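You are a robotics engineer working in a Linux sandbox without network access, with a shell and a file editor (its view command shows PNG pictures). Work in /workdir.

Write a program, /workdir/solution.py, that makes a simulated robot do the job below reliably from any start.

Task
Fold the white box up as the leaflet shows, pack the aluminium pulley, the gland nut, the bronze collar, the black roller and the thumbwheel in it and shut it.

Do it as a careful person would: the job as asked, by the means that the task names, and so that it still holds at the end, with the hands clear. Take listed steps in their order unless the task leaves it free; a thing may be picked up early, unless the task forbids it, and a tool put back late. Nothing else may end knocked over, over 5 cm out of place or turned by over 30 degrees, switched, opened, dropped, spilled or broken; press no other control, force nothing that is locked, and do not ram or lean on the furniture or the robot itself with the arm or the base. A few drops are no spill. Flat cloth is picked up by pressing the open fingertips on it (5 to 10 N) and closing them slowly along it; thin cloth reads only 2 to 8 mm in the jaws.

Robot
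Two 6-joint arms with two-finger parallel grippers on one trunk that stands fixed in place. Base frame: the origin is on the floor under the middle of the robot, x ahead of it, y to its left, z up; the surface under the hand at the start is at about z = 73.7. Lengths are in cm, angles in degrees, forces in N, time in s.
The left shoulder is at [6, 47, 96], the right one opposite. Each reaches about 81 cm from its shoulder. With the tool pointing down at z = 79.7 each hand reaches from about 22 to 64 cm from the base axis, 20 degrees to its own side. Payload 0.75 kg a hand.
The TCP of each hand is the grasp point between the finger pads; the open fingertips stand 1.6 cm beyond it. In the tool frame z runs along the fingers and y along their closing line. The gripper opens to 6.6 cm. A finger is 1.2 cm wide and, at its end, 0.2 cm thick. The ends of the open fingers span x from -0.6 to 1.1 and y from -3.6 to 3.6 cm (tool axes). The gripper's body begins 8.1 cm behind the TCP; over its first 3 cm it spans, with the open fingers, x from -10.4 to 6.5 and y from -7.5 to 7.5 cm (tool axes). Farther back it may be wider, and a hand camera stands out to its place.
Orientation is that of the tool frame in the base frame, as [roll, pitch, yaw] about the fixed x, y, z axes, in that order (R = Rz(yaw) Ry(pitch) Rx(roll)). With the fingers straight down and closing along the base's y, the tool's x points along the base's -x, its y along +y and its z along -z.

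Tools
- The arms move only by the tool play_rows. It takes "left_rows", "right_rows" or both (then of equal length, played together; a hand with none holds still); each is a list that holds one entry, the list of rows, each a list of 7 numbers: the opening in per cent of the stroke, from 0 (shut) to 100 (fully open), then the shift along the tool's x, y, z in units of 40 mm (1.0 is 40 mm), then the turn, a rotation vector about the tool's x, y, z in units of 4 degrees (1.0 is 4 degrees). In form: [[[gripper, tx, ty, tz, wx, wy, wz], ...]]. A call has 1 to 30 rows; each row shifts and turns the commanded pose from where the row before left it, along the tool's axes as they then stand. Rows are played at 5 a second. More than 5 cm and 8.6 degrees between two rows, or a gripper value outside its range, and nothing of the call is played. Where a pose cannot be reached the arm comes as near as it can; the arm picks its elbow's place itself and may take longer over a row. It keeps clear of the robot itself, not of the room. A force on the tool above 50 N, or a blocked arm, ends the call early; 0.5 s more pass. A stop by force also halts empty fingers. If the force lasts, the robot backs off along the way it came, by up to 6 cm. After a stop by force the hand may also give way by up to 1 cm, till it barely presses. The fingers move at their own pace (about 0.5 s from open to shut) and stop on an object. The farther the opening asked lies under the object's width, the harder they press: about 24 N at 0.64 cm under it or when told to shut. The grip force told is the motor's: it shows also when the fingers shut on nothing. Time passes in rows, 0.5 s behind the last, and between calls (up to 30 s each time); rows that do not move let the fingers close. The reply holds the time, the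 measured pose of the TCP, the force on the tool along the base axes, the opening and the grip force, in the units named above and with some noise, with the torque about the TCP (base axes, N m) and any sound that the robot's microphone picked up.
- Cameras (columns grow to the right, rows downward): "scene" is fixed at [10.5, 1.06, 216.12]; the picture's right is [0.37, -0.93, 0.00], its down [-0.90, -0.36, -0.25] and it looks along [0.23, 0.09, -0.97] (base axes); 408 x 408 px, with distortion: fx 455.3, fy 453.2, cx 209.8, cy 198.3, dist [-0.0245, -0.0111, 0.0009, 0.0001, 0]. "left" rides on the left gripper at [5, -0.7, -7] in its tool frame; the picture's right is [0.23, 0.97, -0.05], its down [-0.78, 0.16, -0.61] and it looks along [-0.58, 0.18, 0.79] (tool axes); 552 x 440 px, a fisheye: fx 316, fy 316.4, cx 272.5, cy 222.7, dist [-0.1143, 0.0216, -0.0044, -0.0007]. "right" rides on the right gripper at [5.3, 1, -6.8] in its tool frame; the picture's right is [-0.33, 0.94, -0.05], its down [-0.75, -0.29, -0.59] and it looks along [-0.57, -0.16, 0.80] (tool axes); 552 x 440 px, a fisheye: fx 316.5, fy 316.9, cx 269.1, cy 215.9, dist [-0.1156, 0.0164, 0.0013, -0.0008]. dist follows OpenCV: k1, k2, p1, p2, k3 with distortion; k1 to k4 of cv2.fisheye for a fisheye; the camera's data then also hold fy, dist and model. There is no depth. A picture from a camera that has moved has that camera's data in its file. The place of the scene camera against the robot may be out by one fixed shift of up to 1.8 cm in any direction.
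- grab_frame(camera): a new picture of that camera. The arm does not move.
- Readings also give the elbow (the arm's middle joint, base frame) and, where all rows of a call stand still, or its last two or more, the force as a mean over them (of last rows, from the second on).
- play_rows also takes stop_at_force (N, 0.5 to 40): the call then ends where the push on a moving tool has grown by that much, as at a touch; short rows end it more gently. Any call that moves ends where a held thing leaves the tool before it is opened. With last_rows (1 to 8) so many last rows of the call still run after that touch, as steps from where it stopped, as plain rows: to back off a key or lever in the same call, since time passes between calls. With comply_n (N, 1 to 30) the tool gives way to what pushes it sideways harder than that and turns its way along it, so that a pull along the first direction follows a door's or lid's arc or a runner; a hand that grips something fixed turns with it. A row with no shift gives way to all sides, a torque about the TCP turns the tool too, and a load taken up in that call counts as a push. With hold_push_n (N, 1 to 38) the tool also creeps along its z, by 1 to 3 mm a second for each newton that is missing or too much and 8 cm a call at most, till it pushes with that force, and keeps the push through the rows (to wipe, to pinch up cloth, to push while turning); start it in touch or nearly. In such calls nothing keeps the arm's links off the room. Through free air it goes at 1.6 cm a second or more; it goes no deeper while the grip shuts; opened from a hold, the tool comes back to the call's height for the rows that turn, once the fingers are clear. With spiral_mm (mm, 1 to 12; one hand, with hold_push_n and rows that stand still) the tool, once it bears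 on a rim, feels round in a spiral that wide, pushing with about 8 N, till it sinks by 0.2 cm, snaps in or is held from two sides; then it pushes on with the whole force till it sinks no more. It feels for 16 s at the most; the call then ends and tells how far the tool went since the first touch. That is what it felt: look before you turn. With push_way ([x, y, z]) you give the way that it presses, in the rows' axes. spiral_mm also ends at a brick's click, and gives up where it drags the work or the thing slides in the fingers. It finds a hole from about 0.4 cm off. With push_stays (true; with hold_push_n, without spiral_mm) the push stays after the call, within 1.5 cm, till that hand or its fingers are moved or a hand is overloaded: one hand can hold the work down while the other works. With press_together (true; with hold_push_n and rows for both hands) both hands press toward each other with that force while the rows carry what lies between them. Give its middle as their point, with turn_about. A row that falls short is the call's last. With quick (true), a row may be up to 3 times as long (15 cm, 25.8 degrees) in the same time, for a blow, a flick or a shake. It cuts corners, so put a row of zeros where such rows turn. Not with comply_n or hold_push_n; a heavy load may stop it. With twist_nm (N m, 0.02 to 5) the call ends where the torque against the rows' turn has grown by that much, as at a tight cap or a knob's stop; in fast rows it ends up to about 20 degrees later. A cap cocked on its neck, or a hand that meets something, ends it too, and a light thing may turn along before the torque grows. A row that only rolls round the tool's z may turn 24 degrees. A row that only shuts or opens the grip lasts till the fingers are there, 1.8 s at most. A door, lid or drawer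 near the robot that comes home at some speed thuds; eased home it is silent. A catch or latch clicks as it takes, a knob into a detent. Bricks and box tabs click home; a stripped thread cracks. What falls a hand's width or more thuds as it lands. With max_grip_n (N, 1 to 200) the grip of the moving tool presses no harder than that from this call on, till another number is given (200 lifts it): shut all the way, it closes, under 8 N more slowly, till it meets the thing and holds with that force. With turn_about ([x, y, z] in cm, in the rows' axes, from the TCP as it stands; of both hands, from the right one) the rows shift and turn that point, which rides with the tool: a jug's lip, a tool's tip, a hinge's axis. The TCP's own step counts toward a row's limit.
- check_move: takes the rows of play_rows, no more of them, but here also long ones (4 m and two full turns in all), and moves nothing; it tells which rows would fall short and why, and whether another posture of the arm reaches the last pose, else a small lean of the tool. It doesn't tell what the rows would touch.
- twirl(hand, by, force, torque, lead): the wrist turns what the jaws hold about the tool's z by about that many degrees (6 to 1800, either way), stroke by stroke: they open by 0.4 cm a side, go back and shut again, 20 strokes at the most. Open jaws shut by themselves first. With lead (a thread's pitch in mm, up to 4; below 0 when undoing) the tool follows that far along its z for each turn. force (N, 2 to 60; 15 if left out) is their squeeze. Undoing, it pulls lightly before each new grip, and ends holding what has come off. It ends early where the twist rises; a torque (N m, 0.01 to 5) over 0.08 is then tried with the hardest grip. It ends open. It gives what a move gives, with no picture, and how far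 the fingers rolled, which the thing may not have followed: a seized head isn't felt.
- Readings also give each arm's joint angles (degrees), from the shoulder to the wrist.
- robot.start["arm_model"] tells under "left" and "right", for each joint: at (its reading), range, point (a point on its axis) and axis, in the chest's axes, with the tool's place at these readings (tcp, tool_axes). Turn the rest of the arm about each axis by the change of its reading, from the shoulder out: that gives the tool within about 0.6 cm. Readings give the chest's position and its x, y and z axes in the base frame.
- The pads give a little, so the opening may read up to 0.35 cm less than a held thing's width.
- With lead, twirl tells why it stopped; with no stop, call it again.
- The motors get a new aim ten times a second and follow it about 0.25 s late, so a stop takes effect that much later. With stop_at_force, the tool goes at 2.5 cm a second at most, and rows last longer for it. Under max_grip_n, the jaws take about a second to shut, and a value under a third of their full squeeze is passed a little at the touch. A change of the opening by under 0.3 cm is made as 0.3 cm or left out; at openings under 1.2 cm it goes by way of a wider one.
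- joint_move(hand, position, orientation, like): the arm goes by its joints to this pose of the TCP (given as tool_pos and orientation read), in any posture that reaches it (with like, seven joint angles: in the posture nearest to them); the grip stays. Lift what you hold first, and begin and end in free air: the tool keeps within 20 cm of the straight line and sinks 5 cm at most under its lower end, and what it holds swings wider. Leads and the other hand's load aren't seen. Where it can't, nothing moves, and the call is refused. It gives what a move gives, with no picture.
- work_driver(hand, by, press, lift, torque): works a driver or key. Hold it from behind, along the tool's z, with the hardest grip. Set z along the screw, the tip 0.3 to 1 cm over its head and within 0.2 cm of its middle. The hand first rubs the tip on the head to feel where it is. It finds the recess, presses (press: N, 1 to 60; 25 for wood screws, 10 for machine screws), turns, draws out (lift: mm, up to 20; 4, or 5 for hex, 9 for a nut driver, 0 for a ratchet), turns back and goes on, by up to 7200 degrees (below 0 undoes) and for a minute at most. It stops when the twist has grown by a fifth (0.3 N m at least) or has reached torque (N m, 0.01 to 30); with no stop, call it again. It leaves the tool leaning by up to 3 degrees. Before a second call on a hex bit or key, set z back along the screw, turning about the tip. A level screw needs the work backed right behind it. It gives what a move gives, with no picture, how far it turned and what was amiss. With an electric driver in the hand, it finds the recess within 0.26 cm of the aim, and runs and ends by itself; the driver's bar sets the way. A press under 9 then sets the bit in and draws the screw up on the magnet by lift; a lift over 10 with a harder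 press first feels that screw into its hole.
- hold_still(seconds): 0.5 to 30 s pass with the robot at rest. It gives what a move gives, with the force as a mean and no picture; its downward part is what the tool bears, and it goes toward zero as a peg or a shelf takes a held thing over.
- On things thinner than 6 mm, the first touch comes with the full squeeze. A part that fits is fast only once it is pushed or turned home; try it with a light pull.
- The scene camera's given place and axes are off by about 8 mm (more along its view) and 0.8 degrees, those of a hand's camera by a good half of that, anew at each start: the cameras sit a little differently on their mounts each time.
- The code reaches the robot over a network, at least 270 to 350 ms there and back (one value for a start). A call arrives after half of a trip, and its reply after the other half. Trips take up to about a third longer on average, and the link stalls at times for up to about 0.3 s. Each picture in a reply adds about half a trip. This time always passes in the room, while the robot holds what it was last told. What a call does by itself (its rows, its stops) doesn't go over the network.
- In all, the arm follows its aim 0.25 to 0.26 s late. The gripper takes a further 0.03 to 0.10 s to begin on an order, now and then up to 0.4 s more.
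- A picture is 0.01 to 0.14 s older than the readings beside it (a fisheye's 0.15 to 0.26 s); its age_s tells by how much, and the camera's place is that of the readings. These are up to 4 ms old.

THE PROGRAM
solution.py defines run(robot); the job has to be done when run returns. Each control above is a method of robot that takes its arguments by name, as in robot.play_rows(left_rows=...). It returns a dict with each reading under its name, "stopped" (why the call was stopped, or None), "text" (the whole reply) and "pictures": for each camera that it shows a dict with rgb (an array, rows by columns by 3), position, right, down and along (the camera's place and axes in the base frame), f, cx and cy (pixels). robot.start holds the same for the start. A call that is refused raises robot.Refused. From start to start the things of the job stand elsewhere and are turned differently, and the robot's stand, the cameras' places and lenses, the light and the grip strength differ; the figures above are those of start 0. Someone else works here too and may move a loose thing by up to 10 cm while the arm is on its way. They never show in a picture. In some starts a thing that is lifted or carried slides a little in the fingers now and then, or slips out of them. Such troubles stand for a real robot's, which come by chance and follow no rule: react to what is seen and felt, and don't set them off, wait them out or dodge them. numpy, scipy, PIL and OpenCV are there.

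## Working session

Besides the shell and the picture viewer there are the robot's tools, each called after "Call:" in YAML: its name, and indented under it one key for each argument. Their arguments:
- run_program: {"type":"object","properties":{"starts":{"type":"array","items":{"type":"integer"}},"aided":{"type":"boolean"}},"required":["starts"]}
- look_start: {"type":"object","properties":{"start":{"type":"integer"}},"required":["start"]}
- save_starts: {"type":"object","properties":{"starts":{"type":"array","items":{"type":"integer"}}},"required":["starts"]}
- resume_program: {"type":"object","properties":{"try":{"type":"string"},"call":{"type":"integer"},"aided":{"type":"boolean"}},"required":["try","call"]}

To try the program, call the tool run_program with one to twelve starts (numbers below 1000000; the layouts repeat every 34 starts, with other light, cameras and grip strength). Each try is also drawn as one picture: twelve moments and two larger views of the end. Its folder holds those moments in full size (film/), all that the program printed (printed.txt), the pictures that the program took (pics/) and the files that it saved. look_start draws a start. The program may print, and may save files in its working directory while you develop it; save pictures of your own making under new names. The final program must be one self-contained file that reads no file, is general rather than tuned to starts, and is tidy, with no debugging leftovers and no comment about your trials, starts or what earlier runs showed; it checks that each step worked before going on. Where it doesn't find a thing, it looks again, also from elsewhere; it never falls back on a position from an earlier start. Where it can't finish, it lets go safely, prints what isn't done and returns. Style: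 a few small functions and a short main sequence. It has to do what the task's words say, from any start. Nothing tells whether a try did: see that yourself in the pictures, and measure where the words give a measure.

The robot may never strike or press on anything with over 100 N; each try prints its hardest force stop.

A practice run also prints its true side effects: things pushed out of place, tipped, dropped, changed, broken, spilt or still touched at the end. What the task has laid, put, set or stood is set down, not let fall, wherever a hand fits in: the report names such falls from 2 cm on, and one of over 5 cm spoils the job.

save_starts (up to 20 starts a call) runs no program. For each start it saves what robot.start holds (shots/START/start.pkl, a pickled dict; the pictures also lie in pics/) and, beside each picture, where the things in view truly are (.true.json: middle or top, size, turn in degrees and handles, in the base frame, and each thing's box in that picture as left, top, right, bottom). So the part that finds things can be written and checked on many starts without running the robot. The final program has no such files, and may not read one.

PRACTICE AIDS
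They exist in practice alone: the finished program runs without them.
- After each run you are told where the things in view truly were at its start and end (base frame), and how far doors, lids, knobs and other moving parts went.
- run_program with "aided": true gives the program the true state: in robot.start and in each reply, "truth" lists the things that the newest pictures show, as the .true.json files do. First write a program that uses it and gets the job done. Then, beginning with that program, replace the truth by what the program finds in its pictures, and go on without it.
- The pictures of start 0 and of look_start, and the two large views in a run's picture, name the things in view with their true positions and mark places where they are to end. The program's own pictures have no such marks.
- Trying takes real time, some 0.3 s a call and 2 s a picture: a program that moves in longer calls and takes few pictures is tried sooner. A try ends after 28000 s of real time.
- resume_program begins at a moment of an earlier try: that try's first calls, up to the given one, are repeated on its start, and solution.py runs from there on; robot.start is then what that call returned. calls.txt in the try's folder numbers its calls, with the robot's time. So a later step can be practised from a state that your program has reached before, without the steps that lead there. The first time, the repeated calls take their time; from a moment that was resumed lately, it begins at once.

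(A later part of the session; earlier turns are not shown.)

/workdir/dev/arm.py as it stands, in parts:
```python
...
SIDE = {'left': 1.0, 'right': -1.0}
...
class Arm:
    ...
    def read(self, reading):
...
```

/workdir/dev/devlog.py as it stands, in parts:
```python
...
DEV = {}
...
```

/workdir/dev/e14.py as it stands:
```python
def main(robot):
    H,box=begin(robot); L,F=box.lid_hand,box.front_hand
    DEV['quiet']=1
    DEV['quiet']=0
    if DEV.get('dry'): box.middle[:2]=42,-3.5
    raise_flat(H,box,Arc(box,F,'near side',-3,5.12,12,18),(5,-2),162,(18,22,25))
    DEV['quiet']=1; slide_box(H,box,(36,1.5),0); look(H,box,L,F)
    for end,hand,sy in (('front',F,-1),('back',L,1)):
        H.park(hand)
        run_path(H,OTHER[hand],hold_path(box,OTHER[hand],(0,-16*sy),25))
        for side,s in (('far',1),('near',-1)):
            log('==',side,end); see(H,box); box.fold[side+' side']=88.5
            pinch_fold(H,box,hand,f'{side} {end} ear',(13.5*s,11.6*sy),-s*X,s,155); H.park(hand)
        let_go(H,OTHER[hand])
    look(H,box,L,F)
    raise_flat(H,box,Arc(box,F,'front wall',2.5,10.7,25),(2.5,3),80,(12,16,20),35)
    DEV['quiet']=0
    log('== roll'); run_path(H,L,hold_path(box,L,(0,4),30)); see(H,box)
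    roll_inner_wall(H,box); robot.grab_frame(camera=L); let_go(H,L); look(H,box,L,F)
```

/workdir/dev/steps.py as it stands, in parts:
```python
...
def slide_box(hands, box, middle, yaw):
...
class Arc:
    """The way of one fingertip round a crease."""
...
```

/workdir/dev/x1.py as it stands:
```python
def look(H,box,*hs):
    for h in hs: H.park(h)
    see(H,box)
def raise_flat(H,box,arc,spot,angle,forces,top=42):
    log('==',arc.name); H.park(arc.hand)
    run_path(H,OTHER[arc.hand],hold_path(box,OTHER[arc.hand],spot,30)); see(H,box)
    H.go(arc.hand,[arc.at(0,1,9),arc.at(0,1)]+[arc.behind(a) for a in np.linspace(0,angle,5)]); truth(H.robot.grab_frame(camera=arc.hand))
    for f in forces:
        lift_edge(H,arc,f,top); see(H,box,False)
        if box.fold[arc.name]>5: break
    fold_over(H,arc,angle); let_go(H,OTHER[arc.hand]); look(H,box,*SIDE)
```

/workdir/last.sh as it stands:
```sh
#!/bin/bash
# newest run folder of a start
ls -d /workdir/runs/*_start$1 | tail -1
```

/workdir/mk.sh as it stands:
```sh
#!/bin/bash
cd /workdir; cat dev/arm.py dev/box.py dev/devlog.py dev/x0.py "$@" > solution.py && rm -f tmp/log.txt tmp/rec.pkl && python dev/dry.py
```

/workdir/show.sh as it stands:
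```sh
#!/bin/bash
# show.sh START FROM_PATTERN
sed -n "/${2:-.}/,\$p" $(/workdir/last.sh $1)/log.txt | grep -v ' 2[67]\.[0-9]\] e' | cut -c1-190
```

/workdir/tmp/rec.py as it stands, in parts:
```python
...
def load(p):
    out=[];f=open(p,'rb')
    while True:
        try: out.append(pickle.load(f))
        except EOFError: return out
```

Call:
resume_program:
  try: "024_start10"
  call: 41
  aided: true

```text
start 10: the program ran to its end; ended at 162 s after 39 calls; force stops 0; side effects: sample box lid is still touched; picture: runs/026_start10/film.png
truly, at the start (base frame, cm): white box middle [43.3, 2.2, 73.2], turned 0.0 degrees; aluminium pulley middle [31.8, 33.6, 74.0], turned -11.0 degrees; white box inside top [43.3, 2.4, 73.4], turned 0.0 degrees; gland nut middle [35.7, -20.8, 74.0], turned 179.0 degrees; bronze collar middle [32.6, 43.3, 74.1], turned -45.0 degrees; black roller middle [51.7, -25.6, 74.0], turned 5.0 degrees; thumbwheel middle [51.8, -33.1, 73.9], turned -58.0 degrees; white box left front ear middle [30.5, -8.5, 73.2], turned to -0.0 degrees (shut 90.0, open 0.0); white box wall top middle [43.2, -11.4, 73.2], turned to -0.0 degrees (shut 90.0, open 0.0); white box inner wall middle [43.2, -14.2, 73.2], turned to -0.0 degrees (shut 90.0, open 0.0); white box front wall middle [43.2, -8.5, 73.2], turned to -0.0 degrees (shut 90.0, open 0.0); white box left side middle [30.6, 2.3, 73.2], turned to 0.0 degrees (shut 90.0, open 0.0); white box left back ear middle [30.7, 13.0, 73.2], turned to 0.0 degrees (shut 90.0, open 0.0); white box left lid wing middle [31.8, 23.5, 73.2], turned to 0.0 degrees (shut 90.0, open 0.0); white box back wall middle [43.4, 12.9, 73.2], turned to -0.0 degrees (shut 90.0, open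 0.0); white box lid middle [43.4, 23.1, 73.2], turned to 0.0 degrees (shut 90.0, open 0.0)
truly, at the end (base frame, cm): white box middle [37.8, 0.8, 73.2], turned 2.0 degrees; aluminium pulley middle [30.9, 36.0, 74.0], turned -12.0 degrees; white box inside top [37.8, 0.9, 73.4], turned 2.0 degrees; gland nut middle [35.8, -25.3, 74.0], turned -150.0 degrees; black roller middle [51.7, -25.6, 74.0], turned 5.0 degrees; thumbwheel middle [51.8, -33.1, 73.9], turned -58.0 degrees; white box lid middle [36.9, 21.7, 73.2], turned to 0.0 degrees (shut 90.0, open 0.0); white box back wall middle [37.3, 11.5, 73.2], turned to -0.0 degrees (shut 90.0, open 0.0); white box right lid wing middle [48.5, 22.5, 73.2], turned to 0.0 degrees (shut 90.0, open 0.0); white box left lid wing middle [25.2, 21.5, 73.2], turned to 0.0 degrees (shut 90.0, open 0.0); white box right back ear middle [49.2, 11.3, 75.8], turned to -39.9 degrees (shut 90.0, open 0.0); white box left back ear middle [25.5, 10.2, 75.9], turned to -40.7 degrees (shut 90.0, open 0.0); white box lid flap middle [36.4, 31.4, 73.2], turned to 0.2 degrees (shut 90.0, open 0.0); white box right side middle [47.9, 1.2, 75.8], turned to 91.4 degrees (shut 90.0, open 0.0); white box left side middle [27.7, 0.3, 75.8], turned to 92.4 degrees (shut 90.0, open 0.0); white box front wall middle [38.2, -10.0, 73.2], turned to 0.1 degrees (shut 90.0, open 0.0)
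truly, parts that move: white box left front ear turns from 90 (shut) to 0 (open) degrees: -0 at the start, -76.1 to -0 on the way, -40.7 at the end; white box wall top turns from 90 (shut) to 0 (open) degrees: -0 at the start, -0 to 0.1 on the way, 0.1 at the end; white box inner wall turns from 90 (shut) to 0 (open) degrees: -0 at the start, -0 to 0.1 on the way, 0.1 at the end; white box front wall turns from 90 (shut) to 0 (open) degrees: -0 at the start, -0 to 0.1 on the way, 0.1 at the end; white box left side turns from 90 (shut) to 0 (open) degrees: 0 at the start, 0 to 160.3 on the way, 92.4 at the end; white box left back ear turns from 90 (shut) to 0 (open) degrees: 0 at the start, -76.1 to 0 on the way, -40.7 at the end; white box left lid wing turns from 90 (shut) to 0 (open) degrees: 0 at the start, 0 to 0 on the way, 0 at the end; white box back wall turns from 90 (shut) to 0 (open) degrees: -0 at the start, -0 to 0.1 on the way, -0 at the end
```

```bash
cd /workdir && ./show.sh 10 'round 138' | grep -v '   round [0-9][0-9]\.'
```

```text
   round 138.0 4.3 lag 0.09
118 l[4.8 -1.9 0.5] e[-0.34 -0.42 0.04] F[-5 6 25] w3.3 r[-3.0 -2.1 3.0] e[0.15 0.48 0.94] F[-9 -9 17] w6.6 Lfe=-39 box=(42.2,-4.2,73.2,-0.8,0) Ls=150 Lbe=-39 
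   round 162 5.0 lag 0.94
120 r[-3.0 -2.3 2.4] e[0.14 0.23 0.33] F[-8 -4 14] w6.6 Lfe=-73 Ls=160 Lbe=-73 
   round 162 13.8 lag 0.26
121 Lfe=-75 Lbe=-75 
   round 162 16.3 lag 0.21
122 Lfe=-76 Lbe=-76 
   round 162 18.4 lag 0.20
123  
   round 162 20.3 lag 0.20
127 r[-8.5 -2.5 11.4] e[-0.00 0.05 0.11] F[0 -2 -6] w6.6 Lfe=-41 box=(42.1,-4.2,73.2,-0.8,0) Ls=93 
130 l[4.5 -2.1 9.5] e[0.03 0.00 0.04] F[1 0 -5] w3.3 box=(42.2,-4.3,73.2,-0.4,0) Lbe=-41 
  seen Lfe=-41 box=(42.2, -4.3, 73.2, -0.3, 0) Rs=92 Rfe=-40 Rbe=-40 Ls=93 Lbe=-41
  seen Lfe=-41 box=(37.6, 1.0, 73.2, 2.6, 0) Rs=91 Rfe=-40 Rbe=-40 Ls=92 Lbe=-41
== far front
  seen Lfe=-41 box=(37.8, 0.8, 73.2, 2.5, 0) Rs=91 Rfe=-40 Rbe=-40 Ls=92 Lbe=-41
Traceback (most recent call last):
  File "solution.py", line 329, in run
    try: main(robot)
         ~~~~^^^^^^^
  File "solution.py", line 527, in main
    pinch_fold(H,box,hand,f'{side} {end} ear',(13.5*s,11.6*sy),-s*X,s,155); H.park(hand)
    ~~~~~~~~~~^^^^^^^^^^^^^^^^^^^^^^^^^^^^^^^^^^^^^^^^^^^^^^^^^^^^^^^^^^^^
  File "solution.py", line 475, in pinch_fold
    hands.go(hand, take + roll)
    ~~~~~~~~^^^^^^^^^^^^^^^^^^^
  File "solution.py", line 169, in go
    raise Stuck(f'the {hand} hand cannot follow its path from {np.round(path[0]["tip"], 1)}')
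<run_path>.Stuck: the right hand cannot follow its path from [51.  -9.4 81.5]
```

```bash
cd /workdir
grep -n -E ' 13[0-9]\.[0-9] s' runs/026_start10/calls.txt
cat >> dev/x1.py <<'E'
def slide_to(H,box,xy,yaw=0):
    d=np.array(xy)-box.middle[:2]
    slide_box(H,box,np.array(xy)+np.clip(d*0.2,-1.2,1.2)*[d[0]<0,0.5],np.radians(yaw)); look(H,box,*SIDE)
E
python - <<'E'
s=open('dev/e14.py').read()
a=s.index("    raise_flat(H,box,Arc(box,F,'near side'"); b=s.index("    for end,hand")
s=s[:a]+"    DEV['quiet']=1; slide_to(H,box,(35,0.5))\n"+s[b:]
open('dev/e15.py','w').write(s)
E
./mk.sh dev/steps.py dev/x1.py dev/e15.py
```

```text
64:64 130.3 s play_rows
65:65 132.8 s joint_move
66:66 134.8 s joint_move
67:67 135.1 s grab_frame
68:68 137.6 s joint_move
69:69 139.8 s play_rows
ok 48
```

Call:
resume_program:
  try: "026_start10"
  call: 66
  aided: true

```text
start 10: the program ran to its end; ended at 346 s after 93 calls; force stops 0; side effects: none; picture: runs/027_start10/film.png
truly, at the start (base frame, cm): white box middle [43.3, 2.2, 73.2], turned 0.0 degrees; aluminium pulley middle [31.8, 33.6, 74.0], turned -11.0 degrees; white box inside top [43.3, 2.4, 73.4], turned 0.0 degrees; gland nut middle [35.7, -20.8, 74.0], turned 179.0 degrees; bronze collar middle [32.6, 43.3, 74.1], turned -45.0 degrees; black roller middle [51.7, -25.6, 74.0], turned 5.0 degrees; thumbwheel middle [51.8, -33.1, 73.9], turned -58.0 degrees; white box left front ear middle [30.5, -8.5, 73.2], turned to -0.0 degrees (shut 90.0, open 0.0); white box wall top middle [43.2, -11.4, 73.2], turned to -0.0 degrees (shut 90.0, open 0.0); white box inner wall middle [43.2, -14.2, 73.2], turned to -0.0 degrees (shut 90.0, open 0.0); white box front wall middle [43.2, -8.5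, 73.2], turned to -0.0 degrees (shut 90.0, open 0.0); white box left side middle [30.6, 2.3, 73.2], turned to 0.0 degrees (shut 90.0, open 0.0); white box left back ear middle [30.7, 13.0, 73.2], turned to 0.0 degrees (shut 90.0, open 0.0); white box left lid wing middle [31.8, 23.5, 73.2], turned to 0.0 degrees (shut 90.0, open 0.0); white box back wall middle [43.4, 12.9, 73.2], turned to -0.0 degrees (shut 90.0, open 0.0); white box lid middle [43.4, 23.1, 73.2], turned to 0.0 degrees (shut 90.0, open 0.0)
truly, at the end (base frame, cm): white box middle [36.0, 0.0, 73.2], turned -1.0 degrees; aluminium pulley middle [31.0, 36.0, 74.0], turned -16.0 degrees; white box inside top [36.0, 0.1, 73.4], turned -1.0 degrees; gland nut middle [37.2, -21.6, 74.0], turned -152.0 degrees; bronze collar middle [32.6, 43.3, 74.1], turned -45.0 degrees; black roller middle [51.7, -25.6, 74.0], turned 5.0 degrees; thumbwheel middle [51.8, -33.1, 73.9], turned -58.0 degrees; white box lid flap middle [36.6, 30.6, 73.2], turned to 0.1 degrees (shut 90.0, open 0.0); white box left lid wing middle [24.7, 21.4, 73.2], turned to 0.1 degrees (shut 90.0, open 0.0); white box lid middle [36.4, 20.9, 73.2], turned to 0.0 degrees (shut 90.0, open 0.0); white box right lid wing middle [48.1, 21.0, 73.2], turned to 0.1 degrees (shut 90.0, open 0.0); white box wall top middle [35.8, -11.4, 77.5], turned to 54.3 degrees (shut 90.0, open 0.0); white box inner wall middle [35.8, -9.4, 79.5], turned to 34.3 degrees (shut 90.0, open 0.0)
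truly, parts that move: white box left front ear turns from 90 (shut) to 0 (open) degrees: -0 at the start, -76.1 to -0 on the way, -41.1 at the end; white box wall top turns from 90 (shut) to 0 (open) degrees: -0 at the start, -0.2 to 95.8 on the way, 54.3 at the end; white box inner wall turns from 90 (shut) to 0 (open) degrees: -0 at the start, -0 to 65.5 on the way, 34.3 at the end; white box front wall turns from 90 (shut) to 0 (open) degrees: -0 at the start, -1.3 to 90.5 on the way, 50.1 at the end; white box left side turns from 90 (shut) to 0 (open) degrees: 0 at the start, 0 to 160.3 on the way, 78.6 at the end; white box left back ear turns from 90 (shut) to 0 (open) degrees: 0 at the start, -76.1 to 0 on the way, -40.6 at the end; white box left lid wing turns from 90 (shut) to 0 (open) degrees: 0 at the start, 0 to 0.1 on the way, 0.1 at the end; white box back wall turns from 90 (shut) to 0 (open) degrees: -0 at the start, -1.5 to 0.2 on the way, -0 at the end
```

```bash
cd /workdir && ./show.sh 10 '== far front' | grep -v '   round [0-9][0-9]\.'
```

```text
== far front
  seen Lfe=-41 box=(35.1, 0.3, 73.2, 1.1, 0) Rbe=-40 Lbe=-41 Rs=91 Ls=92 Rfe=-40
== near front
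  seen Lfe=-41 box=(35.1, 0.1, 73.2, 1.2, 0) Rbe=-40 Lbe=-41 Rs=88 Ls=92 Rfe=83
189 r[-12.8 -10.9 7.8] e[-2.57 0.61 4.43] F[2 5 -6] w6.6 Lfe=-40 box=(35.2,0.1,73.2,1.3,0) B=0 Rw=0 Rbe=-40 Lbe=-41 Rs=88 Ls=92 Rfe=83 stopped in row 3 (right hand): the arm was blocked (arm
197 r[-11.1 -3.7 8.7] e[-2.44 0.65 5.32] F[-4 -12 0] w0.0 box=(35.2,0.1,73.2,1.4,0)  stops so far: 1
198 r[-11.3 -3.5 8.7] e[-2.66 0.89 5.30] F[-3 -8 2] w0.0   stops so far: 1
203 r[-9.3 -7.3 14.7] e[-2.71 0.88 5.22] F[-0 -0 -6] w3.0   stops so far: 1
208 l[0.5 15.0 11.6] e[0.56 -0.81 2.10] F[-1 -0 -7] w3.3 box=(35.2,0.0,73.2,1.3,0)  stops so far: 1
213 r[0.5 -15.5 10.0] e[0.47 0.10 0.67] F[1 -0 4] w3.0   stops so far: 1
216 r[0.1 -15.6 0.5] e[0.05 -0.03 0.02] F[-6 -5 26] w3.3 box=(35.3,0.2,73.2,1.4,0)  stops so far: 1
== far back
  seen Lfe=-40 box=(35.3, 0.2, 73.2, 1.4, 0) Rbe=-40 Lbe=-41 Rs=88 Ls=92 Rfe=83
219 l[12.8 10.8 8.9] e[-0.02 0.06 0.67] F[-13 10 1] w3.3 box=(35.3,0.3,73.2,1.4,0)  stops so far: 1
222 l[10.6 11.7 3.3] e[0.32 0.07 -0.10] F[14 -11 -7] w0.2 r[-0.1 -15.6 0.5] e[0.09 0.13 0.05] F[-4 -2 23] w3.3 box=(35.7,0.4,73.3,0.3,0) B=-1 Rbe=2 Rs=89  stops so far: 1
228 l[8.4 4.7 3.3] e[-0.21 0.31 -0.09] F[-12 13 1] w0.2 I=1 F=-1 box=(35.4,0.5,73.4,1.3,0) B=0 Rbe=150 Rs=87  stops so far: 1
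230 l[8.7 4.6 3.3] e[0.05 0.17 -0.09] F[-13 14 2] w0.2 box=(35.4,0.5,73.4,1.2,0) Rbe=154  stops so far: 1
235 l[6.7 8.2 9.5] e[0.01 -0.04 0.07] F[-0 -1 -5] w3.0 I=0 F=0 box=(35.4,0.5,73.2,1.3,0) Rbe=83 Rs=88  stops so far: 1
== near back
  seen Lfe=-40 box=(35.4, 0.5, 73.2, 1.2, 0) Rbe=83 Lbe=-41 Rs=88 Ls=92 Rfe=83
240 l[-12.7 10.9 8.6] e[0.10 0.22 0.27] F[-2 8 2] w3.0 box=(35.4,0.5,73.2,1.3,0)  stops so far: 1
242 l[-12.8 11.0 7.2] e[-2.58 -0.62 3.86] F[1 0 -6] w6.6 box=(35.5,0.6,73.2,1.3,0) stopped in row 4 (left hand): the arm was blocked (arm near the robot's body); the commanded pose is now th
249 l[-10.9 3.6 8.3] e[-2.25 -0.91 4.89] F[-4 10 1] w0.0 box=(35.4,0.5,73.2,1.4,0)  stops so far: 2
250 l[-11.2 3.4 8.2] e[-2.50 -1.04 4.77] F[-3 10 1] w0.0   stops so far: 2
256 l[-9.1 7.1 14.2] e[-2.48 -1.16 4.76] F[1 -1 -6] w3.0   stops so far: 2
261 r[0.3 -15.2 11.7] e[0.52 0.67 2.17] F[-1 -1 -6] w3.3   stops so far: 2
262   stops so far: 2
  seen Lfe=-40 box=(35.4, 0.5, 73.2, 1.4, 0) Rbe=83 Lbe=-41 Rs=88 Ls=92 Rfe=83
== front wall
266   stops so far: 2
268 l[2.5 2.8 9.7] e[-0.07 0.13 0.44] F[-7 7 4] w3.0 box=(35.4,0.5,73.2,1.3,0)  stops so far: 2
272 l[3.0 2.3 1.1] e[0.43 -0.31 0.66] F[-6 5 28] w3.3 box=(36.0,0.3,73.2,0.4,0) Rbe=84 Rs=92  stops so far: 2
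  seen Lfe=-40 box=(36.0, 0.3, 73.2, 0.4, 0) Rbe=84 Lbe=-41 Rs=92 Ls=92 Rfe=83
274 r[2.4 -17.1 10.7] e[-0.12 -0.23 0.33] F[-8 -5 1] w3.3   stops so far: 2
277 l[1.7 2.4 0.5] e[-0.19 -0.49 0.04] F[1 8 25] w3.2 r[2.3 -15.6 1.3] e[-0.25 0.28 0.03] F[-6 -15 8] w6.6 box=(36.2,0.6,73.2,-0.5,0) Rbe=79  stops so far: 2
281 r[2.6 -16.6 5.1] e[0.11 0.02 0.08] F[2 1 4] w6.6 I=1 T=1 box=(36.1,0.6,73.2,-0.7,0)  stops so far: 2
284 r[2.5 -15.8 1.3] e[-0.04 0.06 0.03] F[-8 -20 8] w6.6   stops so far: 2
288 l[1.1 1.7 0.5] e[-0.66 -0.89 0.04] F[-2 -2 21] w3.3 r[2.6 -16.6 5.0] e[0.14 -0.02 0.03] F[1 1 3] w6.6 I=0 T=0 F=11 box=(35.7,0.3,73.2,-1.5,0) Rs=88  stops so far: 2
290 r[2.5 -15.3 2.2] e[0.01 0.02 -0.00] F[-6 -5 3] w6.6 box=(35.7,0.3,73.2,-1.4,0)  stops so far: 2
291 r[2.6 -14.2 5.4] e[0.05 0.09 0.07] F[-1 -2 -7] w6.6 I=3 T=3 F=25  stops so far: 2
293 r[2.5 -12.4 7.9] e[0.02 -0.04 -0.09] F[-1 -2 -8] w6.6 I=6 T=7 F=38 Rfe=84  stops so far: 2
294 r[2.5 -9.6 9.9] e[0.04 0.20 0.11] F[-8 -9 1] w6.6 I=7 T=8 F=57 box=(35.7,0.4,73.2,-1.4,0) Rs=87 Rfe=86  stops so far: 2
296 r[2.5 -6.8 10.8] e[-0.04 -0.00 -0.02] F[-8 -11 -1] w6.6 Lfe=-45 F=75 Ls=91 Rfe=88  stops so far: 2
297   stops so far: 2
   round 80 2.3 lag -0.03
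300 r[2.6 -15.2 12.3] e[0.14 -0.03 -0.04] F[-1 -0 -6] w6.6 I=1 T=1 F=37 box=(35.7,0.4,73.2,-1.3,0) Ls=90 Rfe=83  stops so far: 2
303 l[1.5 1.9 9.6] e[0.03 -0.18 0.13] F[2 -2 -6] w3.3 Lfe=-41 box=(35.8,0.3,73.2,-1.1,0)  stops so far: 2
  seen I=1 Lfe=-41 T=1 F=37 box=(35.8, 0.3, 73.2, -1.2, 0) Rbe=79 Lbe=-41 Rs=87 Ls=90 Rfe=83
== roll
310 l[0.0 3.8 9.7] e[-0.03 0.17 0.41] F[-7 6 4] w3.3 box=(35.8,0.3,73.2,-1.1,0)  stops so far: 2
313 l[0.2 3.6 0.5] e[0.14 0.03 0.04] F[-3 6 27] w3.3 box=(35.9,0.1,73.2,-1.3,0)  stops so far: 2
  seen I=1 Lfe=-41 T=1 F=37 box=(35.9, 0.1, 73.2, -1.3, 0) Rbe=79 Lbe=-41 Rs=87 Ls=90 Rfe=83
316 r[0.6 -23.0 6.0] e[0.58 0.10 0.56] F[2 -0 4] w6.6 box=(35.9,0.1,73.2,-1.2,0)  stops so far: 2
318 r[1.3 -19.4 3.6] e[1.33 -0.30 1.20] F[-7 -11 20] w6.5   stops so far: 2
320 r[-0.0 -11.2 7.5] e[-0.03 0.03 0.03] F[-8 -8 3] w6.5 I=5 Lfe=-58 T=6 F=85 box=(35.9,0.1,73.2,-1.1,0) Rfe=89  stops so far: 2
   round 90 3.0 lag -0.04
322 r[-0.4 -9.0 7.6] e[-0.36 0.38 -0.03] F[-7 -11 4] w6.5 I=13 Lfe=-70 T=21 F=90 box=(35.9,0.1,73.2,-1.2,0) Ls=88 Rfe=90  stops so far: 2
   round 120 7.0 lag -0.32
324 r[-0.3 -8.0 6.9] e[-0.30 0.18 0.08] F[-8 -10 5] w6.6 T=43 Rfe=91  stops so far: 2
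   round 150 3.5 lag 0.04
325 r[-0.2 -7.4 5.7] e[-0.18 0.13 0.07] F[-8 -9 4] w6.6 Lfe=-63 T=72 F=89 box=(36.0,0.1,73.2,-1.2,0) Ls=86 Rfe=92  stops so far: 2
   round 180 4.0 lag 0.10
327 r[-0.1 -7.7 4.3] e[-0.11 0.06 0.13] F[-3 0 9] w6.6 I=14 Lfe=-52 T=94 F=86 box=(36.0,0.1,73.2,-1.4,0) Rs=90 Ls=83 Rfe=89  stops so far: 2
   round 205 4.8 lag 0.15
328 r[-0.1 -8.2 2.9] e[-0.10 0.38 0.20] F[1 8 5] w6.6 I=40 Lfe=-54 T=91 F=87 Rfe=90  stops so far: 2
   round 230 5.6 lag 0.42
329 r[-0.1 -8.6 2.5] e[-0.10 -0.02 -0.25] F[0 5 4] w6.6 I=45 Lfe=-55 T=96 F=88 box=(36.0,0.0,73.2,-1.4,0)  stops so far: 2
   round 230 7.5 lag -0.17
332 r[0.2 -7.4 2.1] e[0.18 0.27 0.61] F[3 5 11] w1.9 I=65 Lfe=-50 T=95 F=89 Ls=79  stops so far: 2
334 I=66  stops so far: 2
336 r[0.2 -7.4 1.9] e[0.21 0.25 0.39] F[2 2 6] w3.9 I=55 Lfe=-48 T=93 F=88  stops so far: 2
337 r[0.2 -7.5 10.9] e[0.04 -0.07 0.00] F[-1 -1 -5] w3.9 I=34 T=54 F=50 Rfe=87  stops so far: 2
341 l[0.2 3.6 9.6] e[0.07 -0.20 0.13] F[2 -4 -4] w3.3 Lfe=-41 box=(36.0,-0.0,73.2,-1.1,0)  stops so far: 2
  seen I=34 Lfe=-41 T=54 F=50 box=(36.0, -0.0, 73.2, -1.0, 0) Rbe=79 Lbe=-41 Rs=90 Ls=79 Rfe=87
```

```bash
cd /workdir && ls runs/027_start10/pics | tail -8; python - <<'E'
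import pickle,numpy as np
f=open('runs/027_start10/rec.pkl','rb'); R=[]
while True:
    try: R.append(pickle.load(f))
    except EOFError: break
for r in R:
    if 327<r['t']<337: print(r['t'],r['right']['w'],r['right']['gf'],r['right']['pose'][0].round(2))
    if 188<r['t']<190: print(r['right']['pose'])
    if 241<r['t']<243: print(r['left']['pose'])
E
grep -E ' 3(0[0-9]|2[7-9]|3[0-9])\.[0-9] s' runs/027_start10/calls.txt | tr '\n' ';'
```

```text
170_scene.json
170_scene.png
173_scene.json
173_scene.png
188_left.json
188_left.png
192_scene.json
192_scene.png
(array([ 22.62358783, -11.14778592,  81.7165961 ]), array([[-2.63711191e-02,  9.99291625e-01,  2.68479308e-02],
       [ 9.99651629e-01,  2.63908377e-02, -3.80324479e-04],
       [-1.08859445e-03,  2.68285482e-02, -9.99639457e-01]]))
(array([ 22.53931864, -11.09910025,  81.00150085]), array([[-0.01981049,  0.99950169,  0.02457468],
       [ 0.999769  ,  0.02000876, -0.00784835],
       [-0.00833615,  0.02441352, -0.99966719]]))
(array([22.33726773, 11.26099793, 80.43217882]), array([[ 0.02049229, -0.99956918,  0.02101245],
       [-0.99973677, -0.02026979,  0.01074806],
       [-0.01031751, -0.02122717, -0.99972144]]))
328.4 6.6 0.0 [35.6  -8.13 76.15]
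329.4 6.6 0.0 [35.61 -8.53 75.7 ]
331.9 1.92 20.6 [35.91 -7.37 75.36]
333.7 1.91 20.9 [35.9  -7.38 75.35]
335.5 3.94 0.7 [35.94 -7.39 75.14]
135 303.1 s play_rows;136 305.1 s joint_move;137 306.9 s joint_move;138 307.2 s grab_frame;139 309.5 s joint_move;149 328.4 s play_rows;150 329.4 s play_rows;151 331.9 s play_rows;152 333.7 s play_rows;153 335.5 s play_rows;154 337.3 s play_rows;155 337.6 s grab_frame;
```

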